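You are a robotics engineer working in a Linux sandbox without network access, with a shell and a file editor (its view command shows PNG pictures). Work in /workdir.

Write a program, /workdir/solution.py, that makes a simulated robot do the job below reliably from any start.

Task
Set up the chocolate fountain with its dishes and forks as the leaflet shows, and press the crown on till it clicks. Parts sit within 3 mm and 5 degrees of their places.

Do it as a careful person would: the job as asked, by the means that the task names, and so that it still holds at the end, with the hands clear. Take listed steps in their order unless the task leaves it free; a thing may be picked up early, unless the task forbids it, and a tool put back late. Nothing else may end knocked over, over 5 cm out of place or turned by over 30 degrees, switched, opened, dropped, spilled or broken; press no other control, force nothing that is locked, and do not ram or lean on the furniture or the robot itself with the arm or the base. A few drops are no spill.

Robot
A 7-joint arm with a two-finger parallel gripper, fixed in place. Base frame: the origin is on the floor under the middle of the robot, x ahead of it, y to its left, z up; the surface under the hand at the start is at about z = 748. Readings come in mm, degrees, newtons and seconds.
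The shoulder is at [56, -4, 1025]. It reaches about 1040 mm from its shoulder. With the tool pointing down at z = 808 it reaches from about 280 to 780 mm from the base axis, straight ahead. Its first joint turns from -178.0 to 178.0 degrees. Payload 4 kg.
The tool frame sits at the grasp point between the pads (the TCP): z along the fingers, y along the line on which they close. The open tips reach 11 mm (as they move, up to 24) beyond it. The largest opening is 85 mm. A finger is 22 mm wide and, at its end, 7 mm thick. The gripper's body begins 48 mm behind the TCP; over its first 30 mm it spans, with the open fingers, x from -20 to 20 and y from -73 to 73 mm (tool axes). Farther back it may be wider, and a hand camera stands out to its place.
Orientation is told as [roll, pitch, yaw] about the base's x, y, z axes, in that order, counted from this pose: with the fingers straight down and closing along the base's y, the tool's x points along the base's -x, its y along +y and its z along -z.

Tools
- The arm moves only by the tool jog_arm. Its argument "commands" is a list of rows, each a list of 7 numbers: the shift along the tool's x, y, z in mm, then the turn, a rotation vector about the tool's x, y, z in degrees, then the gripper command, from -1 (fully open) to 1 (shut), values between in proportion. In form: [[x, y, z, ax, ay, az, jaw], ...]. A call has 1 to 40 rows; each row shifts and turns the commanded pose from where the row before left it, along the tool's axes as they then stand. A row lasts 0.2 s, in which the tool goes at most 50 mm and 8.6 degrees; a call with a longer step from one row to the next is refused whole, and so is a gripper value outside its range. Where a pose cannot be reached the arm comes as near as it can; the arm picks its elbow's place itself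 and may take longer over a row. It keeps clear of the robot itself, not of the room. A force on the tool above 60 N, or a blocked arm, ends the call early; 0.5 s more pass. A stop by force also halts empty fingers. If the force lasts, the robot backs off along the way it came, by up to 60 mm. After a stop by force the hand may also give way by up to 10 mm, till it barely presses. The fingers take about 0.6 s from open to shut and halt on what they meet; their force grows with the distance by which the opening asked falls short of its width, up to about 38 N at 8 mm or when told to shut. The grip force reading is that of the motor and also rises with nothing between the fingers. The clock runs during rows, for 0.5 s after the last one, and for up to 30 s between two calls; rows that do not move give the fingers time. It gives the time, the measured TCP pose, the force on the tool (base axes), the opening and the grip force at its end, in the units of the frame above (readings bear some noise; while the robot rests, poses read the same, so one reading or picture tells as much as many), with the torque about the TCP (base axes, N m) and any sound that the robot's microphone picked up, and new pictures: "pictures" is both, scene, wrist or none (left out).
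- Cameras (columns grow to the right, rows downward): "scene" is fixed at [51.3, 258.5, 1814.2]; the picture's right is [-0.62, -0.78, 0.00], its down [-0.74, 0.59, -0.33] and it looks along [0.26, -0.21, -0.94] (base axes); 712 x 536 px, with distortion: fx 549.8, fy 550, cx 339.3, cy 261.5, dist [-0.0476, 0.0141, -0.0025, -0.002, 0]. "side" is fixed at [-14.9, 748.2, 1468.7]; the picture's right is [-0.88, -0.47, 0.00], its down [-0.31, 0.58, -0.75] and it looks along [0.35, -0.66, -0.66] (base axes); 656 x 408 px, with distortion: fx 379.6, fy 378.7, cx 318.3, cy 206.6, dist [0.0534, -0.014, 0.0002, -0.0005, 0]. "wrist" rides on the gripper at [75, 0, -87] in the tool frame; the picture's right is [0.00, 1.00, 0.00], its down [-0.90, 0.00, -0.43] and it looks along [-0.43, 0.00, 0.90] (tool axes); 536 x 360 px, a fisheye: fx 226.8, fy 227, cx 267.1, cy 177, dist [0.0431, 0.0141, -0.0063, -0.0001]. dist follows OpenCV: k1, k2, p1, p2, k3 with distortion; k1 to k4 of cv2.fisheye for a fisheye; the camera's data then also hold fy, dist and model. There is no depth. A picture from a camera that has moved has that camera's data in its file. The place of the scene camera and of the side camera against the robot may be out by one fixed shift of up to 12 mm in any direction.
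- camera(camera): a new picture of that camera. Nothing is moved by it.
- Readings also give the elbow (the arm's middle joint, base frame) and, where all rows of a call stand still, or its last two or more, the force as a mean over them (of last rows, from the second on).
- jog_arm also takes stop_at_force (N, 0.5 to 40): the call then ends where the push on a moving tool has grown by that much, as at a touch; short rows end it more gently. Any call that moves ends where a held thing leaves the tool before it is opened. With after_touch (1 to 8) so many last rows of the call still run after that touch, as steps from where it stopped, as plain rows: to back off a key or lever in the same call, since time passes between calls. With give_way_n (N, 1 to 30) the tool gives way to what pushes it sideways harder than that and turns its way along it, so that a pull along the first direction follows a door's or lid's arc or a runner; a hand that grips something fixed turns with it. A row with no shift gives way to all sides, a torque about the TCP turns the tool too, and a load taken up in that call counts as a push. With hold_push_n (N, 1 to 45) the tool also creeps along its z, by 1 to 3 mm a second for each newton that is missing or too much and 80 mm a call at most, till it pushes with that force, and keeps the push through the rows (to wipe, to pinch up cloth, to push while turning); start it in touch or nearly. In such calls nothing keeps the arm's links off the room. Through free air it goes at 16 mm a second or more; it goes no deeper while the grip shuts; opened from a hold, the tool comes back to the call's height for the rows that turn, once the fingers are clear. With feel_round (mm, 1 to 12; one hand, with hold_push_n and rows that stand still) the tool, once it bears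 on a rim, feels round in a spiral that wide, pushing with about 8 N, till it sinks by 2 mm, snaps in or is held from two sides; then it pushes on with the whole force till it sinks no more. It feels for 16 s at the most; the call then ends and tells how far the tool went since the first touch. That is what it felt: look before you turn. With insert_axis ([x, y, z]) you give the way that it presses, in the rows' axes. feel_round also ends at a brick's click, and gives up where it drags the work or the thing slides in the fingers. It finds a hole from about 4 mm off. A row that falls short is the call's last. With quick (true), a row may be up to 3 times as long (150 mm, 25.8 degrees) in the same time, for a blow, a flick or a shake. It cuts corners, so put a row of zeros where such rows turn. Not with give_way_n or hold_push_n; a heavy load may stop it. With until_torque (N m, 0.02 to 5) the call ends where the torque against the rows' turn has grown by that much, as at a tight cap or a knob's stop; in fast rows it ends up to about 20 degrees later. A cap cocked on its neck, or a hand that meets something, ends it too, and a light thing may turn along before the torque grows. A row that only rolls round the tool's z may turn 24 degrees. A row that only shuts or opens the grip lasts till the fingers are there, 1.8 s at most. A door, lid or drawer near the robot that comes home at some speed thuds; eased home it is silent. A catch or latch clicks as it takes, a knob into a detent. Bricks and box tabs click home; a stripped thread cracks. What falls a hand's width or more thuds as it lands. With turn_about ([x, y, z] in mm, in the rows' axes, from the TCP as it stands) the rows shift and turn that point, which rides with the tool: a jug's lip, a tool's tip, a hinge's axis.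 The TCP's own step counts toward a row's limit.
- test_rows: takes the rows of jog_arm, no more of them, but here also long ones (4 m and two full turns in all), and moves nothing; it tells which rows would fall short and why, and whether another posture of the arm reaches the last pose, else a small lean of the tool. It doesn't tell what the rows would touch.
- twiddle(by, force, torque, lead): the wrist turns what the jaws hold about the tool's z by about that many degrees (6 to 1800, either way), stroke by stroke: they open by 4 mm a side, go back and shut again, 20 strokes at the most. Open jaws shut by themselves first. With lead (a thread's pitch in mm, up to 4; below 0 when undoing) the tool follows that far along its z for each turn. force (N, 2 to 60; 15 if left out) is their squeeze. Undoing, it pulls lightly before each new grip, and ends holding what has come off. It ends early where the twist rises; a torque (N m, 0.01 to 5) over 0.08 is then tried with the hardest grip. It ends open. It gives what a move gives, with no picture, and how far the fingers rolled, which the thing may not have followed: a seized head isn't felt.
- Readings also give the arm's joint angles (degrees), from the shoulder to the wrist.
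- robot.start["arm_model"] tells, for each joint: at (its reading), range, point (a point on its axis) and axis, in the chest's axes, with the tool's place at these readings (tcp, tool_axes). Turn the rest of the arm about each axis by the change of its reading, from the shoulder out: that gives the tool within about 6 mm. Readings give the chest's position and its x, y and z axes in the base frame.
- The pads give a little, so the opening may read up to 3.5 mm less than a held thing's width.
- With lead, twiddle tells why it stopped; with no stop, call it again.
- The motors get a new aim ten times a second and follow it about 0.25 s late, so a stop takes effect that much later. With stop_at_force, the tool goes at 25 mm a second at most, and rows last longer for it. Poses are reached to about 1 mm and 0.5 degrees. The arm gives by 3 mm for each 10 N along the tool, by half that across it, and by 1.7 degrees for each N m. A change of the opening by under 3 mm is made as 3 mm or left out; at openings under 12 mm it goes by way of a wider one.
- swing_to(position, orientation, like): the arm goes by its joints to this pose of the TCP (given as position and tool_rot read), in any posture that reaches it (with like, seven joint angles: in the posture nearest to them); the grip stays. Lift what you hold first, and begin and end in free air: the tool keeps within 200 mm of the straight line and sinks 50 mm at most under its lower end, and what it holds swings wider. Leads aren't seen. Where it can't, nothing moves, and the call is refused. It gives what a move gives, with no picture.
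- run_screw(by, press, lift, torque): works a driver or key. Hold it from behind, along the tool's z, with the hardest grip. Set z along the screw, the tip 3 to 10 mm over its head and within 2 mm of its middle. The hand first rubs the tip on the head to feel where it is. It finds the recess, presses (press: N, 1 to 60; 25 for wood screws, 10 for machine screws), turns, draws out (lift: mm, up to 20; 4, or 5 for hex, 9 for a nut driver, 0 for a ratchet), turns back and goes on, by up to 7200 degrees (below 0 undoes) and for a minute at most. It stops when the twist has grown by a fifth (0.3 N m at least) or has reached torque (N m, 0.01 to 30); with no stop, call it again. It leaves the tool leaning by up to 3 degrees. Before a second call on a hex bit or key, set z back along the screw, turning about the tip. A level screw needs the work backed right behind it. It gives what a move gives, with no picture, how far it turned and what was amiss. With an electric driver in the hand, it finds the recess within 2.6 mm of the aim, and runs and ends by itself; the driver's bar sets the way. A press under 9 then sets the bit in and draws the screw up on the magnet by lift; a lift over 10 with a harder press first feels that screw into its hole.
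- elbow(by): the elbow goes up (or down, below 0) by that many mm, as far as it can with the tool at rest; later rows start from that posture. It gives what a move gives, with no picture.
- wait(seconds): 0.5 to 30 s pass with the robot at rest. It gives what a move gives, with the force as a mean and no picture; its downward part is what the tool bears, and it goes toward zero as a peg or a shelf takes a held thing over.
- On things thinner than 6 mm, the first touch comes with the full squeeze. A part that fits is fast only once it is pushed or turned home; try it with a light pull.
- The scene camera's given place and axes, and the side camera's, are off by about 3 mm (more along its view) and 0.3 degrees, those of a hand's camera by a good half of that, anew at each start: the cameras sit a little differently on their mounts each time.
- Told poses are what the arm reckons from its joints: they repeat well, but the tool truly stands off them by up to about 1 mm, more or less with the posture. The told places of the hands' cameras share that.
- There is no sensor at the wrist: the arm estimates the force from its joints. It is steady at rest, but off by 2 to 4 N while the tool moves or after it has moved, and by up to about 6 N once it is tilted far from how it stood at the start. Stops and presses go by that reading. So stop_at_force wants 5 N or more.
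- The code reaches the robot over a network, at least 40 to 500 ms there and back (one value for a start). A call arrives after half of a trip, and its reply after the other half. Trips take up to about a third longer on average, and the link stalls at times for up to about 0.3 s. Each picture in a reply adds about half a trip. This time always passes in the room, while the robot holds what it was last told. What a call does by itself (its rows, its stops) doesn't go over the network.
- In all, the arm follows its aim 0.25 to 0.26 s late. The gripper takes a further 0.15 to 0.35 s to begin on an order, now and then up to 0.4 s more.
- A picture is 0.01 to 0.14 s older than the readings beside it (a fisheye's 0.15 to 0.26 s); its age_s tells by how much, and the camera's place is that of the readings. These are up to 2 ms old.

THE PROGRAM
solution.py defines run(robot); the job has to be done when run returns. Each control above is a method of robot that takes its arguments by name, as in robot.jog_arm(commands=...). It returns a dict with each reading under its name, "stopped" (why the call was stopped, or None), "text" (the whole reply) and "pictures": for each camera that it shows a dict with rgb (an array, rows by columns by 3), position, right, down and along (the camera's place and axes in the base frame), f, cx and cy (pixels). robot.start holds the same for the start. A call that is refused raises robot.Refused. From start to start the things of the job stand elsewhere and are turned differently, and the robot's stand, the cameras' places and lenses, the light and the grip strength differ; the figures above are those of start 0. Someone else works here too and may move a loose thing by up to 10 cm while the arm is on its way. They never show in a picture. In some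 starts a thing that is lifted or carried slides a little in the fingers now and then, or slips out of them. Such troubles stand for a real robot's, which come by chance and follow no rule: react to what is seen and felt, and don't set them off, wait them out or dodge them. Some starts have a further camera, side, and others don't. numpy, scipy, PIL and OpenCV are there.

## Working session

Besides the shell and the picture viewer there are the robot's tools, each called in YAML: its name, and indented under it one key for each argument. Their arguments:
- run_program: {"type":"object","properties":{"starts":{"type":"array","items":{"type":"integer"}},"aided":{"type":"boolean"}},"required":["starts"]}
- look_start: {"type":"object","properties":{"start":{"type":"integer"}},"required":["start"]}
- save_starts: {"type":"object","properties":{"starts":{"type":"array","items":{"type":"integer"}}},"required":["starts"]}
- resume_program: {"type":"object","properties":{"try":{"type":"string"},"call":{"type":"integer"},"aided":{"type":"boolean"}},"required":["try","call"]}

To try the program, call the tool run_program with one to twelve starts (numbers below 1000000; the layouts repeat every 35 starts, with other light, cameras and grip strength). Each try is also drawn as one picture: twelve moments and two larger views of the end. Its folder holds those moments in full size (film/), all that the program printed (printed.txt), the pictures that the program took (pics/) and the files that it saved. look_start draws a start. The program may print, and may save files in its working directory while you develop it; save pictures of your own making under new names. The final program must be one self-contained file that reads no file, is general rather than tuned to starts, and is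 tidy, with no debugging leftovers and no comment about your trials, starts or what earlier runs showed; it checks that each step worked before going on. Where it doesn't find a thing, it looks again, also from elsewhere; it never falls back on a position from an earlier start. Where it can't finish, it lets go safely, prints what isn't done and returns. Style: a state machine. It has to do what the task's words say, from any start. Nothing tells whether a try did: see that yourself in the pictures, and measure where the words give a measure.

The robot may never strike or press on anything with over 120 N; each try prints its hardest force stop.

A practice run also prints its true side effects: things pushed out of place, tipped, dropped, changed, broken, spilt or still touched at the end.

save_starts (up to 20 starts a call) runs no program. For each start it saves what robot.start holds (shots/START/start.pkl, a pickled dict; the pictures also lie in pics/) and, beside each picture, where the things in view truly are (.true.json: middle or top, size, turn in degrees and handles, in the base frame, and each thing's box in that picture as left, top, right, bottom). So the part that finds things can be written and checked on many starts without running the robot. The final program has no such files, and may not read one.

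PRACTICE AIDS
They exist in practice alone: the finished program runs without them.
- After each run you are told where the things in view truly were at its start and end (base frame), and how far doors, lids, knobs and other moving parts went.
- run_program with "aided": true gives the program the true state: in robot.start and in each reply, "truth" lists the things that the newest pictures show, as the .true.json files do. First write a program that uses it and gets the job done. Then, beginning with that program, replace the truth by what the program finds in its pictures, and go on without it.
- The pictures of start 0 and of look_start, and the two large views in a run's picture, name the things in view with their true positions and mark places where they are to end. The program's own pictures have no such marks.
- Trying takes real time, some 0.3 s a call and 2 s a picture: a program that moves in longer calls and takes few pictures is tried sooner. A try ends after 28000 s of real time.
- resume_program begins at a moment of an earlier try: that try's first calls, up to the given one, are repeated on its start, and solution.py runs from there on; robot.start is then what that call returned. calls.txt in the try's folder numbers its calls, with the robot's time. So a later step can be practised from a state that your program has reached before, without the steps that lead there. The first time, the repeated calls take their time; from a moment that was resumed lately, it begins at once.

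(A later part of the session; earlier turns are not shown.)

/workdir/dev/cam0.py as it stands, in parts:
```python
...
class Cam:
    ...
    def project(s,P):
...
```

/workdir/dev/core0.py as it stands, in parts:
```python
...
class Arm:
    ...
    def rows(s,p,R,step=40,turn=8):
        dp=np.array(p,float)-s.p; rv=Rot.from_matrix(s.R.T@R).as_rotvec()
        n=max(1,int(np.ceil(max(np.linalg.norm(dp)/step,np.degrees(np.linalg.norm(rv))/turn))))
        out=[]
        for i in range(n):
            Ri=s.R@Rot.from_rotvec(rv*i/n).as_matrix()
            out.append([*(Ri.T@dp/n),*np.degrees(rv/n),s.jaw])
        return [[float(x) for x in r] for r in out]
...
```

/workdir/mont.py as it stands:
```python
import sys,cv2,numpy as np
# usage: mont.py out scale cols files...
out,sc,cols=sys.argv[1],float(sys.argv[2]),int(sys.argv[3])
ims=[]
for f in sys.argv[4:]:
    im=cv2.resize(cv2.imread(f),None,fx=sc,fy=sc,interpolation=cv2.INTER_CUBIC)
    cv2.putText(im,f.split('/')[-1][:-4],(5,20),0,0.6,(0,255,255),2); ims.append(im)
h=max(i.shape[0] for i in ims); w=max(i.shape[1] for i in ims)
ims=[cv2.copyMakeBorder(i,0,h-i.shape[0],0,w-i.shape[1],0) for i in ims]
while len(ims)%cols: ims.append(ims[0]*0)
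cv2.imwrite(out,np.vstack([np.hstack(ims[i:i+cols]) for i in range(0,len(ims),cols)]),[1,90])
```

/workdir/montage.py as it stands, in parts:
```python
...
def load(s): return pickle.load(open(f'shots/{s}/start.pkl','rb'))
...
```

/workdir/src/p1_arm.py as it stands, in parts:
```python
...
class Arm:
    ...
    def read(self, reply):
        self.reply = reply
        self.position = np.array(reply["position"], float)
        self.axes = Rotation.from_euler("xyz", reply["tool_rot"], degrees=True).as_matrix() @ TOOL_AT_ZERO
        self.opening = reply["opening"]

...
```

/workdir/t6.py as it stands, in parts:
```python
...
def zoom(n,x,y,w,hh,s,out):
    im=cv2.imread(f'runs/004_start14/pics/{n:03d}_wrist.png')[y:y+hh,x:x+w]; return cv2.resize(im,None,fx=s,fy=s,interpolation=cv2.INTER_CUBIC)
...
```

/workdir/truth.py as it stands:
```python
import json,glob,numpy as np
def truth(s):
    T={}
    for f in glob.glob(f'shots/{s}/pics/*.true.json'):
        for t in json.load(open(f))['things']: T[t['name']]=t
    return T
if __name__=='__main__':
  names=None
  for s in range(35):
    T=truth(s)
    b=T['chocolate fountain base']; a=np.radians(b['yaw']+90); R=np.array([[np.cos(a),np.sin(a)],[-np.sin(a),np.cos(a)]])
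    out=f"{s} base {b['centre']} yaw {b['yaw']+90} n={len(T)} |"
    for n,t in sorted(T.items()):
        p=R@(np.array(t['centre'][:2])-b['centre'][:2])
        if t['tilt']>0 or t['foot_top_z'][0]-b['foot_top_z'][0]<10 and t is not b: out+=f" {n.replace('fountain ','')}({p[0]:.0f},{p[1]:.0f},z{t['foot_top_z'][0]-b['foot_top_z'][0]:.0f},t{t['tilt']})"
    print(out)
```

```bash
cd /workdir; python truth.py | sed -e 's/base \[[^]]*\] yaw [0-9.]* n=[0-9]* |//' -e 's/ dish//g' | cut -c1-200; P=runs/008_start31/pics; python mont.py v/m1.jpg 0.9 4 $(ls $P/*_wrist.png | tail -14 | head -12)
```

```text
0  crown(-167,-348,z-3,t24) middle tier(-146,392,z2,t8)
1  fudge(-166,-397,z-3,t19)
2  banana(-167,-339,z-1,t19) fudge(-166,-179,z-4,t20) marshmallow(-165,-436,z-3,t21) middle tier(-135,411,z-3,t11)
3  banana(-166,-299,z-2,t19) marshmallow(-168,-214,z-3,t19) middle tier(-141,442,z-2,t9) strawberry(-125,-453,z-3,t22)
4  middle tier(-129,457,z-3,t9) strawberry(-167,-304,z0,t0)
5  banana(-134,-478,z-7,t87)
6  banana(-162,-424,z-2,t25) marshmallow(-165,-176,z-5,t21) strawberry(-161,-362,z-2,t25)
7  marshmallow(-165,-181,z-5,t21)
8  banana(-156,-450,z-5,t21)
9  crown(-124,-470,z0,t0)
10  banana(-144,-451,z-6,t25)
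11  banana(-148,-458,z0,t0) middle tier(-138,429,z-2,t9)
12  banana(-162,-435,z-5,t25) crown(-168,-257,z0,t0) tower(-164,-124,z0,t0)
13  marshmallow(-165,-364,z-3,t21) middle tier(-125,421,z-3,t10)
14 
15  marshmallow(-164,-222,z-2,t21)
16  banana(-168,-333,z-4,t19)
17  banana(-126,-477,z-7,t87) middle tier(-136,438,z-2,t9) strawberry(-166,-313,z-3,t19)
18  banana(-165,-310,z-3,t21)
19  banana(-164,-429,z-5,t23)
20  crown(-162,-372,z-4,t25) marshmallow(-165,-286,z-3,t21)
21 
22  banana(-168,-299,z0,t0)
23  banana(-148,-453,z-5,t24)
24  fudge(-167,-342,z-2,t19)
25  banana(-167,-354,z-4,t19) middle tier(-136,405,z10,t2)
26  middle tier(-141,432,z-1,t9)
27  fudge(-148,-467,z0,t0) middle tier(-146,431,z0,t9)
28  strawberry(-167,-327,z-2,t19)
29  fudge(-161,-453,z0,t0) marshmallow(-159,-224,z-4,t26) strawberry(-163,-350,z-2,t21)
30  banana(-165,-428,z-3,t21)
31  banana(-119,-453,z-4,t23) tower(-169,-292,z0,t0) fudge(-164,-38,z0,t0) middle tier(-127,412,z-4,t11)
32  banana(-160,-399,z-3,t26) fudge(-141,-466,z0,t0)
33  banana(-170,-433,z-5,t24) fudge(-172,-301,z-2,t23)
34  banana(-117,-458,z0,t0)
```

View /workdir/v/m1.jpg

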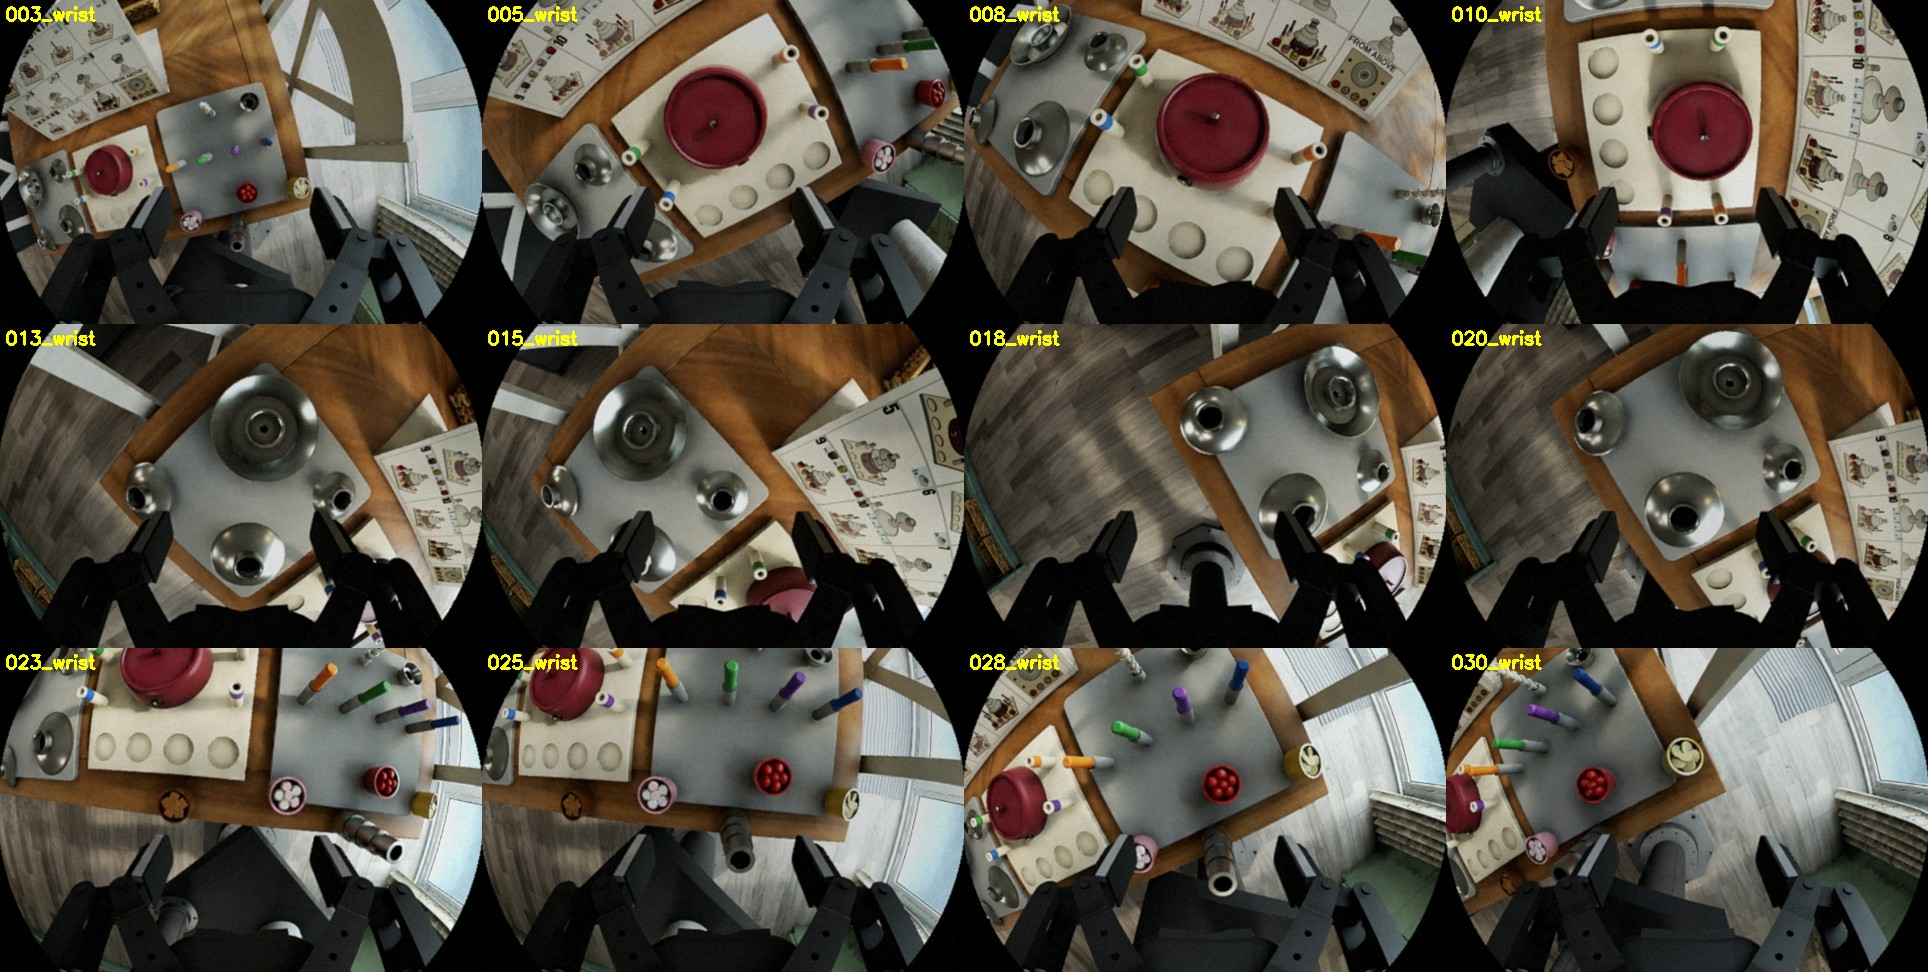

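run_program:
  starts: [37,38,41,52,55,62,64,68]
  aided: true

```text
start 37: the program ran to its end; ended at 53 s after 28 calls; force stops 0; side effects: none; picture: runs/009_start37/film.png
truly, at the start (base frame, mm): chocolate fountain base middle [335.0, 389.0, 786.0], turned -45.0 degrees; fountain basin middle [130.0, 693.0, 775.0], turned -45.0 degrees; spiral auger middle [618.0, 248.0, 825.0], turned -45.0 degrees; fountain tower middle [554.0, 311.0, 828.0], turned -45.0 degrees; large fountain tier middle [117.0, 496.0, 776.0], turned -45.0 degrees; middle fountain tier middle [-51.0, 584.0, 772.0], turned 126.0 degrees; small fountain tier middle [247.0, 601.0, 773.0], turned -45.0 degrees; strawberry dish middle [503.0, 86.0, 780.0], turned -45.0 degrees; marshmallow dish middle [527.0, -36.0, 774.0], turned -30.0 degrees; banana dish middle [457.0, 31.0, 774.0], turned -137.0 degrees; fudge dish middle [344.0, 145.0, 774.0], turned -169.0 degrees; blue dipping fork middle [621.0, 111.0, 814.0], turned -45.0 degrees; green dipping fork middle [527.0, 204.0, 814.0], turned -45.0 degrees; orange dipping fork middle [481.0, 251.0, 814.0], turned -45.0 degrees; purple dipping fork middle [574.0, 157.0, 814.0], turned -45.0 degrees; fountain crown middle [682.0, 184.0, 772.0], turned -45.0 degrees
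truly, at the end (base frame, mm): chocolate fountain base middle [335.0, 389.0, 786.0], turned -45.0 degrees; fountain basin middle [130.0, 693.0, 775.0], turned -45.0 degrees; spiral auger middle [618.0, 248.0, 825.0], turned -45.0 degrees; fountain tower middle [554.0, 311.0, 828.0], turned -45.0 degrees; large fountain tier middle [117.0, 496.0, 776.0], turned -45.0 degrees; middle fountain tier middle [-51.0, 584.0, 772.0], turned 126.0 degrees; small fountain tier middle [247.0, 601.0, 773.0], turned -45.0 degrees; strawberry dish middle [503.0, 86.0, 780.0], turned -45.0 degrees; marshmallow dish middle [527.0, -36.0, 774.0], turned -30.0 degrees; banana dish middle [457.0, 31.0, 774.0], turned -137.0 degrees; fudge dish middle [344.0, 145.0, 774.0], turned -169.0 degrees; blue dipping fork middle [621.0, 111.0, 814.0], turned -45.0 degrees; green dipping fork middle [527.0, 204.0, 814.0], turned -45.0 degrees; orange dipping fork middle [481.0, 251.0, 814.0], turned -45.0 degrees; purple dipping fork middle [574.0, 157.0, 814.0], turned -45.0 degrees; fountain crown middle [682.0, 184.0, 772.0], turned -45.0 degrees
short ln None [126.22459239  63.6079648    1.03305152]
short rn1 None [-31.69151454 113.56490301   0.33305152]

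start 38: the program ran to its end; ended at 51 s after 28 calls; force stops 0; side effects: none; picture: runs/009_start38/film.png
truly, at the start (base frame, mm): chocolate fountain base middle [335.0, 318.0, 786.0], turned -45.0 degrees; fountain basin middle [115.0, 620.0, 775.0], turned -42.0 degrees; spiral auger middle [618.0, 177.0, 825.0], turned -45.0 degrees; fountain tower middle [554.0, 241.0, 828.0], turned -45.0 degrees; large fountain tier middle [113.0, 423.0, 776.0], turned -42.0 degrees; middle fountain tier middle [-77.0, 531.0, 770.0], turned -35.0 degrees; small fountain tier middle [237.0, 535.0, 773.0], turned -42.0 degrees; strawberry dish middle [567.0, -91.0, 775.0], turned 145.0 degrees; marshmallow dish middle [368.0, 48.0, 774.0], turned 34.0 degrees; banana dish middle [429.0, -11.0, 774.0], turned -40.0 degrees; fudge dish middle [457.0, 62.0, 780.0], turned -45.0 degrees; blue dipping fork middle [621.0, 40.0, 814.0], turned -45.0 degrees; green dipping fork middle [527.0, 133.0, 814.0], turned -45.0 degrees; orange dipping fork middle [481.0, 180.0, 814.0], turned -45.0 degrees; purple dipping fork middle [574.0, 86.0, 814.0], turned -45.0 degrees; fountain crown middle [682.0, 113.0, 772.0], turned -45.0 degrees
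truly, at the end (base frame, mm): chocolate fountain base middle [335.0, 318.0, 786.0], turned -45.0 degrees; fountain basin middle [115.0, 620.0, 775.0], turned -42.0 degrees; spiral auger middle [618.0, 177.0, 825.0], turned -45.0 degrees; fountain tower middle [554.0, 241.0, 828.0], turned -45.0 degrees; large fountain tier middle [113.0, 423.0, 776.0], turned -42.0 degrees; middle fountain tier middle [-77.0, 531.0, 770.0], turned -35.0 degrees; small fountain tier middle [237.0, 535.0, 773.0], turned -42.0 degrees; strawberry dish middle [567.0, -91.0, 775.0], turned 145.0 degrees; marshmallow dish middle [368.0, 48.0, 774.0], turned 34.0 degrees; banana dish middle [429.0, -11.0, 774.0], turned -40.0 degrees; fudge dish middle [457.0, 62.0, 780.0], turned -45.0 degrees; blue dipping fork middle [621.0, 40.0, 814.0], turned -45.0 degrees; green dipping fork middle [527.0, 133.0, 814.0], turned -45.0 degrees; orange dipping fork middle [481.0, 180.0, 814.0], turned -45.0 degrees; purple dipping fork middle [574.0, 86.0, 814.0], turned -45.0 degrees; fountain crown middle [682.0, 113.0, 772.0], turned -45.0 degrees

start 41: the program ran to its end; ended at 49 s after 28 calls; force stops 0; side effects: none; picture: runs/009_start41/film.png
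truly, at the start (base frame, mm): chocolate fountain base middle [300.0, 354.0, 786.0], turned -45.0 degrees; fountain basin middle [91.0, 646.0, 775.0], turned -43.0 degrees; spiral auger middle [583.0, 212.0, 825.0], turned -45.0 degrees; fountain tower middle [519.0, 276.0, 828.0], turned -45.0 degrees; large fountain tier middle [84.0, 449.0, 776.0], turned -43.0 degrees; middle fountain tier middle [-47.0, 505.0, 775.0], turned -30.0 degrees; small fountain tier middle [211.0, 557.0, 773.0], turned -43.0 degrees; strawberry dish middle [442.0, -16.0, 775.0], turned -139.0 degrees; marshmallow dish middle [308.0, 113.0, 774.0], turned -168.0 degrees; banana dish middle [485.0, -60.0, 775.0], turned 51.0 degrees; fudge dish middle [398.0, 78.0, 780.0], turned 162.0 degrees; blue dipping fork middle [585.0, 75.0, 814.0], turned -45.0 degrees; green dipping fork middle [492.0, 168.0, 814.0], turned -45.0 degrees; orange dipping fork middle [445.0, 215.0, 814.0], turned -45.0 degrees; purple dipping fork middle [539.0, 122.0, 814.0], turned -45.0 degrees; fountain crown middle [646.0, 148.0, 772.0], turned -45.0 degrees
truly, at the end (base frame, mm): chocolate fountain base middle [300.0, 354.0, 786.0], turned -45.0 degrees; fountain basin middle [91.0, 646.0, 775.0], turned -43.0 degrees; spiral auger middle [583.0, 212.0, 825.0], turned -45.0 degrees; fountain tower middle [519.0, 276.0, 828.0], turned -45.0 degrees; large fountain tier middle [84.0, 449.0, 776.0], turned -43.0 degrees; middle fountain tier middle [-47.0, 505.0, 775.0], turned -30.0 degrees; small fountain tier middle [211.0, 557.0, 773.0], turned -43.0 degrees; strawberry dish middle [442.0, -16.0, 775.0], turned -139.0 degrees; marshmallow dish middle [308.0, 113.0, 774.0], turned -168.0 degrees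; banana dish middle [485.0, -60.0, 775.0], turned 51.0 degrees; fudge dish middle [398.0, 78.0, 780.0], turned 162.0 degrees; blue dipping fork middle [585.0, 75.0, 814.0], turned -45.0 degrees; green dipping fork middle [492.0, 168.0, 814.0], turned -45.0 degrees; orange dipping fork middle [445.0, 215.0, 814.0], turned -45.0 degrees; purple dipping fork middle [539.0, 122.0, 814.0], turned -45.0 degrees; fountain crown middle [646.0, 148.0, 772.0], turned -45.0 degrees

start 52: the program ran to its end; ended at 41 s after 28 calls; force stops 0; side effects: none; picture: runs/009_start52/film.png
truly, at the start (base frame, mm): chocolate fountain base middle [264.0, 530.0, 786.0], turned -45.0 degrees; fountain basin middle [59.0, 834.0, 775.0], turned -45.0 degrees; spiral auger middle [547.0, 389.0, 825.0], turned -45.0 degrees; fountain tower middle [484.0, 453.0, 828.0], turned -45.0 degrees; large fountain tier middle [47.0, 638.0, 776.0], turned -45.0 degrees; middle fountain tier middle [-141.0, 744.0, 770.0], turned 160.0 degrees; small fountain tier middle [177.0, 742.0, 773.0], turned -45.0 degrees; strawberry dish middle [368.0, 191.0, 774.0], turned -61.0 degrees; marshmallow dish middle [295.0, 302.0, 780.0], turned -77.0 degrees; banana dish middle [512.0, 104.0, 771.0], turned 47.0 degrees; fudge dish middle [386.0, 274.0, 780.0], turned -45.0 degrees; blue dipping fork middle [550.0, 252.0, 814.0], turned -45.0 degrees; green dipping fork middle [457.0, 345.0, 814.0], turned -45.0 degrees; orange dipping fork middle [410.0, 392.0, 814.0], turned -45.0 degrees; purple dipping fork middle [503.0, 298.0, 814.0], turned -45.0 degrees; fountain crown middle [611.0, 325.0, 772.0], turned -45.0 degrees
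truly, at the end (base frame, mm): chocolate fountain base middle [264.0, 530.0, 786.0], turned -45.0 degrees; fountain basin middle [59.0, 834.0, 775.0], turned -45.0 degrees; spiral auger middle [547.0, 389.0, 825.0], turned -45.0 degrees; fountain tower middle [484.0, 453.0, 828.0], turned -45.0 degrees; large fountain tier middle [47.0, 638.0, 776.0], turned -45.0 degrees; middle fountain tier middle [-141.0, 744.0, 770.0], turned 160.0 degrees; small fountain tier middle [177.0, 742.0, 773.0], turned -45.0 degrees; strawberry dish middle [368.0, 191.0, 774.0], turned -61.0 degrees; marshmallow dish middle [295.0, 302.0, 780.0], turned -77.0 degrees; banana dish middle [512.0, 104.0, 771.0], turned 47.0 degrees; fudge dish middle [386.0, 274.0, 780.0], turned -45.0 degrees; blue dipping fork middle [550.0, 252.0, 814.0], turned -45.0 degrees; green dipping fork middle [457.0, 345.0, 814.0], turned -45.0 degrees; orange dipping fork middle [410.0, 392.0, 814.0], turned -45.0 degrees; purple dipping fork middle [503.0, 298.0, 814.0], turned -45.0 degrees; fountain crown middle [611.0, 325.0, 772.0], turned -45.0 degrees

start 55: the program ran to its end; ended at 47 s after 28 calls; force stops 0; side effects: none; picture: runs/009_start55/film.png
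truly, at the start (base frame, mm): chocolate fountain base middle [412.0, 38.0, 786.0], turned -90.0 degrees; fountain basin middle [470.0, 409.0, 775.0], turned -87.0 degrees; spiral auger middle [512.0, -262.0, 825.0], turned -90.0 degrees; fountain tower middle [296.0, -155.0, 828.0], turned -139.0 degrees; large fountain tier middle [330.0, 270.0, 776.0], turned -87.0 degrees; middle fountain tier middle [311.0, 418.0, 775.0], turned -87.0 degrees; small fountain tier middle [497.0, 262.0, 773.0], turned -87.0 degrees; strawberry dish middle [317.0, -295.0, 780.0], turned -90.0 degrees; marshmallow dish middle [247.0, -248.0, 774.0], turned -11.0 degrees; banana dish middle [317.0, -361.0, 780.0], turned -90.0 degrees; fudge dish middle [317.0, -229.0, 780.0], turned -90.0 degrees; blue dipping fork middle [417.0, -361.0, 814.0], turned -90.0 degrees; green dipping fork middle [417.0, -229.0, 814.0], turned -90.0 degrees; orange dipping fork middle [417.0, -163.0, 814.0], turned -90.0 degrees; purple dipping fork middle [417.0, -295.0, 814.0], turned -90.0 degrees; fountain crown middle [250.0, -334.0, 766.0], turned 165.0 degrees
truly, at the end (base frame, mm): chocolate fountain base middle [412.0, 38.0, 786.0], turned -90.0 degrees; fountain basin middle [470.0, 409.0, 775.0], turned -87.0 degrees; spiral auger middle [512.0, -262.0, 825.0], turned -90.0 degrees; fountain tower middle [296.0, -155.0, 828.0], turned -139.0 degrees; large fountain tier middle [330.0, 270.0, 776.0], turned -87.0 degrees; middle fountain tier middle [311.0, 418.0, 775.0], turned -87.0 degrees; small fountain tier middle [497.0, 262.0, 773.0], turned -87.0 degrees; strawberry dish middle [317.0, -295.0, 780.0], turned -90.0 degrees; marshmallow dish middle [247.0, -248.0, 774.0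], turned -11.0 degrees; banana dish middle [317.0, -361.0, 780.0], turned -90.0 degrees; fudge dish middle [317.0, -229.0, 780.0], turned -90.0 degrees; blue dipping fork middle [417.0, -361.0, 814.0], turned -90.0 degrees; green dipping fork middle [417.0, -229.0, 814.0], turned -90.0 degrees; orange dipping fork middle [417.0, -163.0, 814.0], turned -90.0 degrees; purple dipping fork middle [417.0, -295.0, 814.0], turned -90.0 degrees; fountain crown middle [250.0, -334.0, 766.0], turned 165.0 degrees

start 62: the program ran to its end; ended at 45 s after 28 calls; force stops 0; side effects: none; picture: runs/009_start62/film.png
truly, at the start (base frame, mm): chocolate fountain base middle [335.0, 530.0, 786.0], turned -45.0 degrees; fountain basin middle [127.0, 821.0, 775.0], turned -43.0 degrees; spiral auger middle [618.0, 389.0, 825.0], turned -45.0 degrees; fountain tower middle [554.0, 453.0, 828.0], turned -45.0 degrees; large fountain tier middle [122.0, 624.0, 776.0], turned -43.0 degrees; middle fountain tier middle [-73.0, 732.0, 770.0], turned -102.0 degrees; small fountain tier middle [248.0, 733.0, 773.0], turned -43.0 degrees; strawberry dish middle [503.0, 228.0, 780.0], turned -45.0 degrees; marshmallow dish middle [373.0, 313.0, 780.0], turned 128.0 degrees; banana dish middle [550.0, 181.0, 780.0], turned -45.0 degrees; fudge dish middle [561.0, 95.0, 768.0], turned -25.0 degrees; blue dipping fork middle [621.0, 252.0, 814.0], turned -45.0 degrees; green dipping fork middle [528.0, 345.0, 814.0], turned -45.0 degrees; orange dipping fork middle [481.0, 392.0, 814.0], turned -45.0 degrees; purple dipping fork middle [574.0, 298.0, 814.0], turned -45.0 degrees; fountain crown middle [682.0, 325.0, 772.0], turned -45.0 degrees
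truly, at the end (base frame, mm): chocolate fountain base middle [335.0, 530.0, 786.0], turned -45.0 degrees; fountain basin middle [127.0, 821.0, 775.0], turned -43.0 degrees; spiral auger middle [618.0, 389.0, 825.0], turned -45.0 degrees; fountain tower middle [554.0, 453.0, 828.0], turned -45.0 degrees; large fountain tier middle [122.0, 624.0, 776.0], turned -43.0 degrees; middle fountain tier middle [-73.0, 732.0, 770.0], turned -102.0 degrees; small fountain tier middle [248.0, 733.0, 773.0], turned -43.0 degrees; strawberry dish middle [503.0, 228.0, 780.0], turned -45.0 degrees; marshmallow dish middle [373.0, 313.0, 780.0], turned 128.0 degrees; banana dish middle [550.0, 181.0, 780.0], turned -45.0 degrees; fudge dish middle [561.0, 95.0, 768.0], turned -25.0 degrees; blue dipping fork middle [621.0, 252.0, 814.0], turned -45.0 degrees; green dipping fork middle [528.0, 345.0, 814.0], turned -45.0 degrees; orange dipping fork middle [481.0, 392.0, 814.0], turned -45.0 degrees; purple dipping fork middle [574.0, 298.0, 814.0], turned -45.0 degrees; fountain crown middle [682.0, 325.0, 772.0], turned -45.0 degrees

start 64: the program ran to its end; ended at 44 s after 28 calls; force stops 0; side effects: none; picture: runs/009_start64/film.png
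truly, at the start (base frame, mm): chocolate fountain base middle [264.0, 530.0, 786.0], turned -45.0 degrees; fountain basin middle [59.0, 834.0, 775.0], turned -45.0 degrees; spiral auger middle [547.0, 389.0, 825.0], turned -45.0 degrees; fountain tower middle [483.0, 453.0, 828.0], turned -45.0 degrees; large fountain tier middle [46.0, 638.0, 776.0], turned -45.0 degrees; middle fountain tier middle [-104.0, 704.0, 775.0], turned -8.0 degrees; small fountain tier middle [176.0, 743.0, 773.0], turned -45.0 degrees; strawberry dish middle [396.0, 167.0, 775.0], turned 51.0 degrees; marshmallow dish middle [310.0, 259.0, 775.0], turned -152.0 degrees; banana dish middle [479.0, 181.0, 780.0], turned -45.0 degrees; fudge dish middle [470.0, 96.0, 768.0], turned -122.0 degrees; blue dipping fork middle [550.0, 252.0, 814.0], turned -45.0 degrees; green dipping fork middle [457.0, 345.0, 814.0], turned -45.0 degrees; orange dipping fork middle [410.0, 392.0, 814.0], turned -45.0 degrees; purple dipping fork middle [503.0, 299.0, 814.0], turned -45.0 degrees; fountain crown middle [611.0, 326.0, 772.0], turned -45.0 degrees
truly, at the end (base frame, mm): chocolate fountain base middle [264.0, 530.0, 786.0], turned -45.0 degrees; fountain basin middle [59.0, 834.0, 775.0], turned -45.0 degrees; spiral auger middle [547.0, 389.0, 825.0], turned -45.0 degrees; fountain tower middle [483.0, 453.0, 828.0], turned -45.0 degrees; large fountain tier middle [46.0, 638.0, 776.0], turned -45.0 degrees; middle fountain tier middle [-104.0, 704.0, 775.0], turned -8.0 degrees; small fountain tier middle [176.0, 743.0, 773.0], turned -45.0 degrees; strawberry dish middle [396.0, 167.0, 775.0], turned 51.0 degrees; marshmallow dish middle [310.0, 259.0, 775.0], turned -152.0 degrees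; banana dish middle [479.0, 181.0, 780.0], turned -45.0 degrees; fudge dish middle [470.0, 96.0, 768.0], turned -122.0 degrees; blue dipping fork middle [550.0, 252.0, 814.0], turned -45.0 degrees; green dipping fork middle [457.0, 345.0, 814.0], turned -45.0 degrees; orange dipping fork middle [410.0, 392.0, 814.0], turned -45.0 degrees; purple dipping fork middle [503.0, 299.0, 814.0], turned -45.0 degrees; fountain crown middle [611.0, 326.0, 772.0], turned -45.0 degrees

start 68: the program ran to its end; ended at 50 s after 28 calls; force stops 0; side effects: none; picture: runs/009_start68/film.png
truly, at the start (base frame, mm): chocolate fountain base middle [264.0, 530.0, 786.0], turned -45.0 degrees; fountain basin middle [59.0, 834.0, 775.0], turned -45.0 degrees; spiral auger middle [541.0, 382.0, 825.0], turned -44.0 degrees; fountain tower middle [477.0, 444.0, 828.0], turned -44.0 degrees; large fountain tier middle [46.0, 638.0, 776.0], turned -45.0 degrees; middle fountain tier middle [-65.0, 735.0, 775.0], turned -45.0 degrees; small fountain tier middle [176.0, 743.0, 773.0], turned -45.0 degrees; strawberry dish middle [428.0, 219.0, 780.0], turned -44.0 degrees; marshmallow dish middle [295.0, 298.0, 780.0], turned -116.0 degrees; banana dish middle [450.0, 104.0, 775.0], turned 164.0 degrees; fudge dish middle [355.0, 196.0, 775.0], turned -134.0 degrees; blue dipping fork middle [545.0, 244.0, 814.0], turned -44.0 degrees; green dipping fork middle [451.0, 337.0, 814.0], turned -44.0 degrees; orange dipping fork middle [404.0, 383.0, 814.0], turned -44.0 degrees; purple dipping fork middle [498.0, 291.0, 814.0], turned -44.0 degrees; fountain crown middle [605.0, 319.0, 772.0], turned -44.0 degrees
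truly, at the end (base frame, mm): chocolate fountain base middle [212.0, 484.0, 786.0], turned -45.0 degrees; fountain basin middle [59.0, 834.0, 775.0], turned -45.0 degrees; spiral auger middle [541.0, 382.0, 825.0], turned -44.0 degrees; fountain tower middle [477.0, 444.0, 828.0], turned -44.0 degrees; large fountain tier middle [46.0, 638.0, 776.0], turned -45.0 degrees; middle fountain tier middle [-65.0, 735.0, 775.0], turned -45.0 degrees; small fountain tier middle [176.0, 743.0, 773.0], turned -45.0 degrees; strawberry dish middle [428.0, 219.0, 780.0], turned -44.0 degrees; marshmallow dish middle [295.0, 298.0, 780.0], turned -116.0 degrees; banana dish middle [450.0, 104.0, 775.0], turned 164.0 degrees; fudge dish middle [355.0, 196.0, 775.0], turned -134.0 degrees; blue dipping fork middle [545.0, 244.0, 814.0], turned -44.0 degrees; green dipping fork middle [451.0, 337.0, 814.0], turned -44.0 degrees; orange dipping fork middle [404.0, 383.0, 814.0], turned -44.0 degrees; purple dipping fork middle [498.0, 291.0, 814.0], turned -44.0 degrees; fountain crown middle [605.0, 319.0, 772.0], turned -44.0 degrees
```

```bash
cd /workdir; cat runs/009*/printed.txt; cat > dev/crop.py <<'EOF'
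import pickle,glob,sys
exec(open('src/p0_head.py').read())
sys.path.insert(0,'dev'); from cam0 import Cam
names=sys.argv[1].split(','); rows=[]
for f in sorted(glob.glob('runs/00[89]*/views.pkl'))[:12]:
    V=pickle.load(open(f,'rb')); row=[]
    T={}
    for v in V:
        for t in v['truth']: T[t['name']]=t
    for n in names:
        t=[T[k] for k in T if n in k][0]; best=[]
        for v in V[4:]:
            c=Cam(v['pic']); uv=c.project(np.array(t['centre'])); best.append((np.linalg.norm(uv-[268,150]),uv,c))
        best.sort(key=lambda b:b[0])
        for _,uv,c in best[:1]:
            h=max(28,int(max(t['size'][:2])*.6),int(t['size'][2]*.36))
            im=cv2.getRectSubPix(c.rgb,(2*h,2*h),tuple(map(float,uv))); row.append(cv2.resize(im[:,:,::-1],(160,160),interpolation=cv2.INTER_CUBIC))
    rows.append(np.vstack(row))
cv2.imwrite('v/m1.jpg',np.hstack(rows),[1,92])
EOF
python dev/crop.py auger,tower,crown,middle,banana,fudge,marsh,straw,orange
```

```text
short ln None [126.22459239  63.6079648    1.03305152]
short rn1 None [-31.69151454 113.56490301   0.33305152]
```

View /workdir/v/m1.jpg

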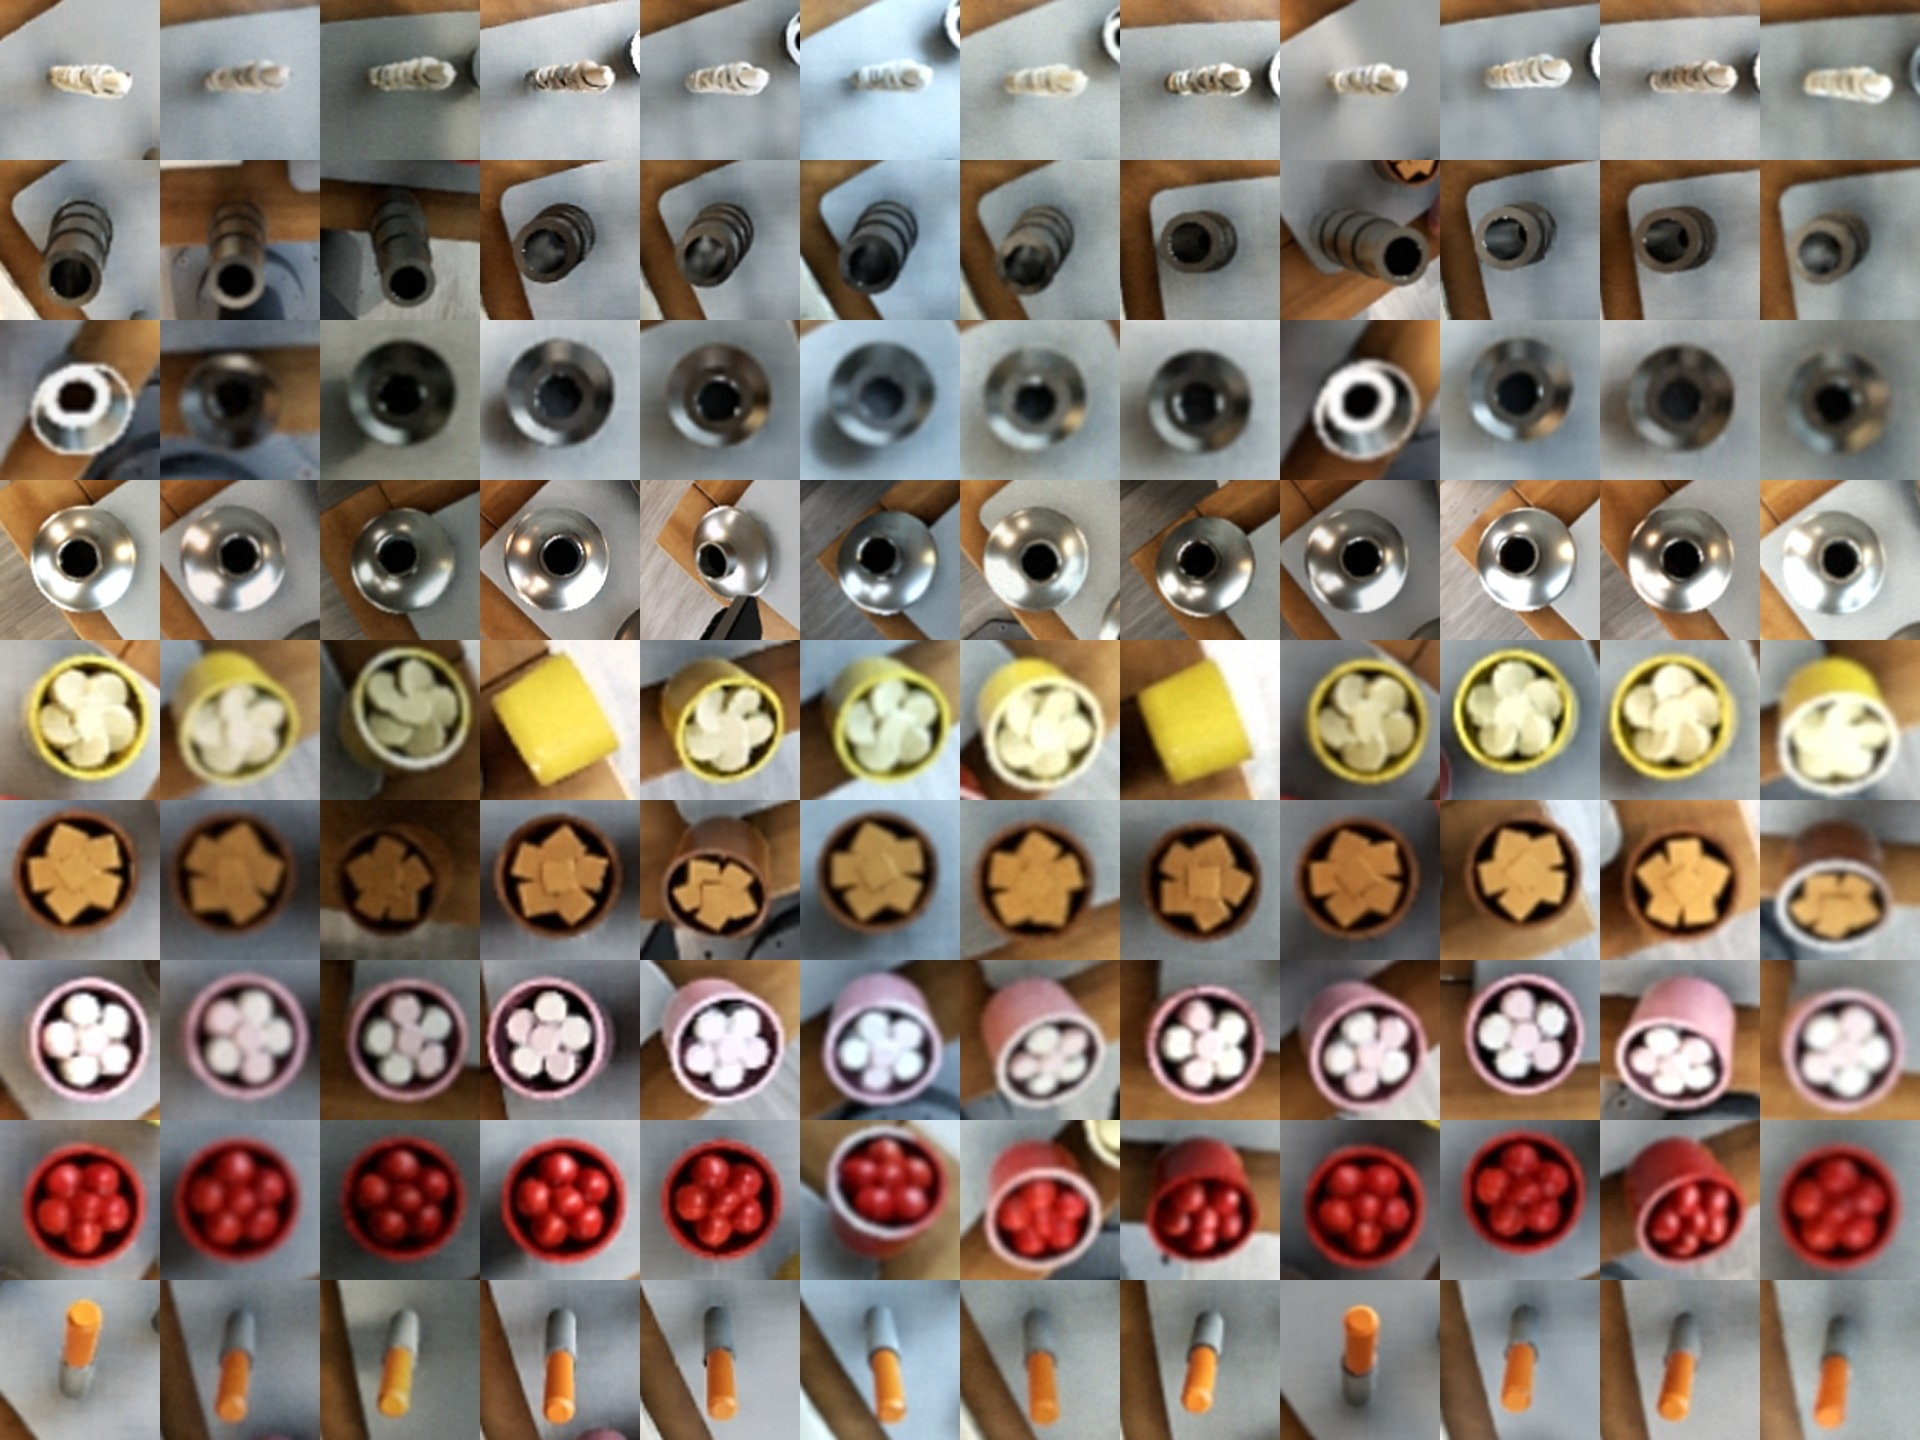

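```bash
cd /workdir; ls runs/007_start14/pics/*wrist.png | sed 's/.*\///;s/_wrist.png//' | tr '\n' ' '; cat > dev/zoom.py <<'EOF'
import sys,cv2,numpy as np
# zoom.py out x0 y0 x1 y1 scale cols files
out=sys.argv[1]; x0,y0,x1,y1=map(int,sys.argv[2:6]); sc=float(sys.argv[6]); cols=int(sys.argv[7]); ims=[]
for f in sys.argv[8:]:
    im=cv2.resize(cv2.imread(f)[y0:y1,x0:x1],None,fx=sc,fy=sc,interpolation=cv2.INTER_CUBIC); cv2.putText(im,f.split('/')[-1][:3],(5,20),0,0.6,(0,255,255),2); ims.append(im)
while len(ims)%cols: ims.append(ims[0]*0)
cv2.imwrite(out,np.vstack([np.hstack(ims[i:i+cols]) for i in range(0,len(ims),cols)]),[1,90])
EOF
P=runs/007_start14/pics; F=($(ls $P/*wrist.png)); echo ${#F[@]}; n=${#F[@]}; python dev/zoom.py v/m1.jpg 178 90 358 300 2 5 ${F[$((n-49))]} ${F[$((n-47))]} ${F[$((n-46))]} ${F[$((n-45))]} ${F[$((n-44))]}  ${F[$((n-25))]} ${F[$((n-23))]} ${F[$((n-22))]} ${F[$((n-21))]} ${F[$((n-20))]}; python - <<'EOF'
import pickle,numpy as np
V=pickle.load(open('/workdir/runs/009_start37/views.pkl','rb'))
for v in V[4:9]: print(v['tag'],v['position'],np.round(v['axes'][:,2],2))
EOF
```

```text
127 128 137 141 143 145 151 152 154 159 161 162 168 169 171 176 178 179 185 186 188 192 195 196 201 202 205 209 211 212 218 219 221 226 228 229 235 236 238 242 244 245 251 252 254 259 261 262 267 268 271 272 52
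lf [ 95.8 635.5 944.3] [ 0.05  0.26 -0.96]
lf [240.2 610.6 945.1] [ 0.05  0.26 -0.96]
ln [ 86.1 582.  945.2] [ 0.02  0.26 -0.96]
ln [105.9 525.3 942.8] [-0.01  0.26 -0.97]
rn1 [301.4 328.6 944.5] [ 0.17  0.2  -0.97]
```

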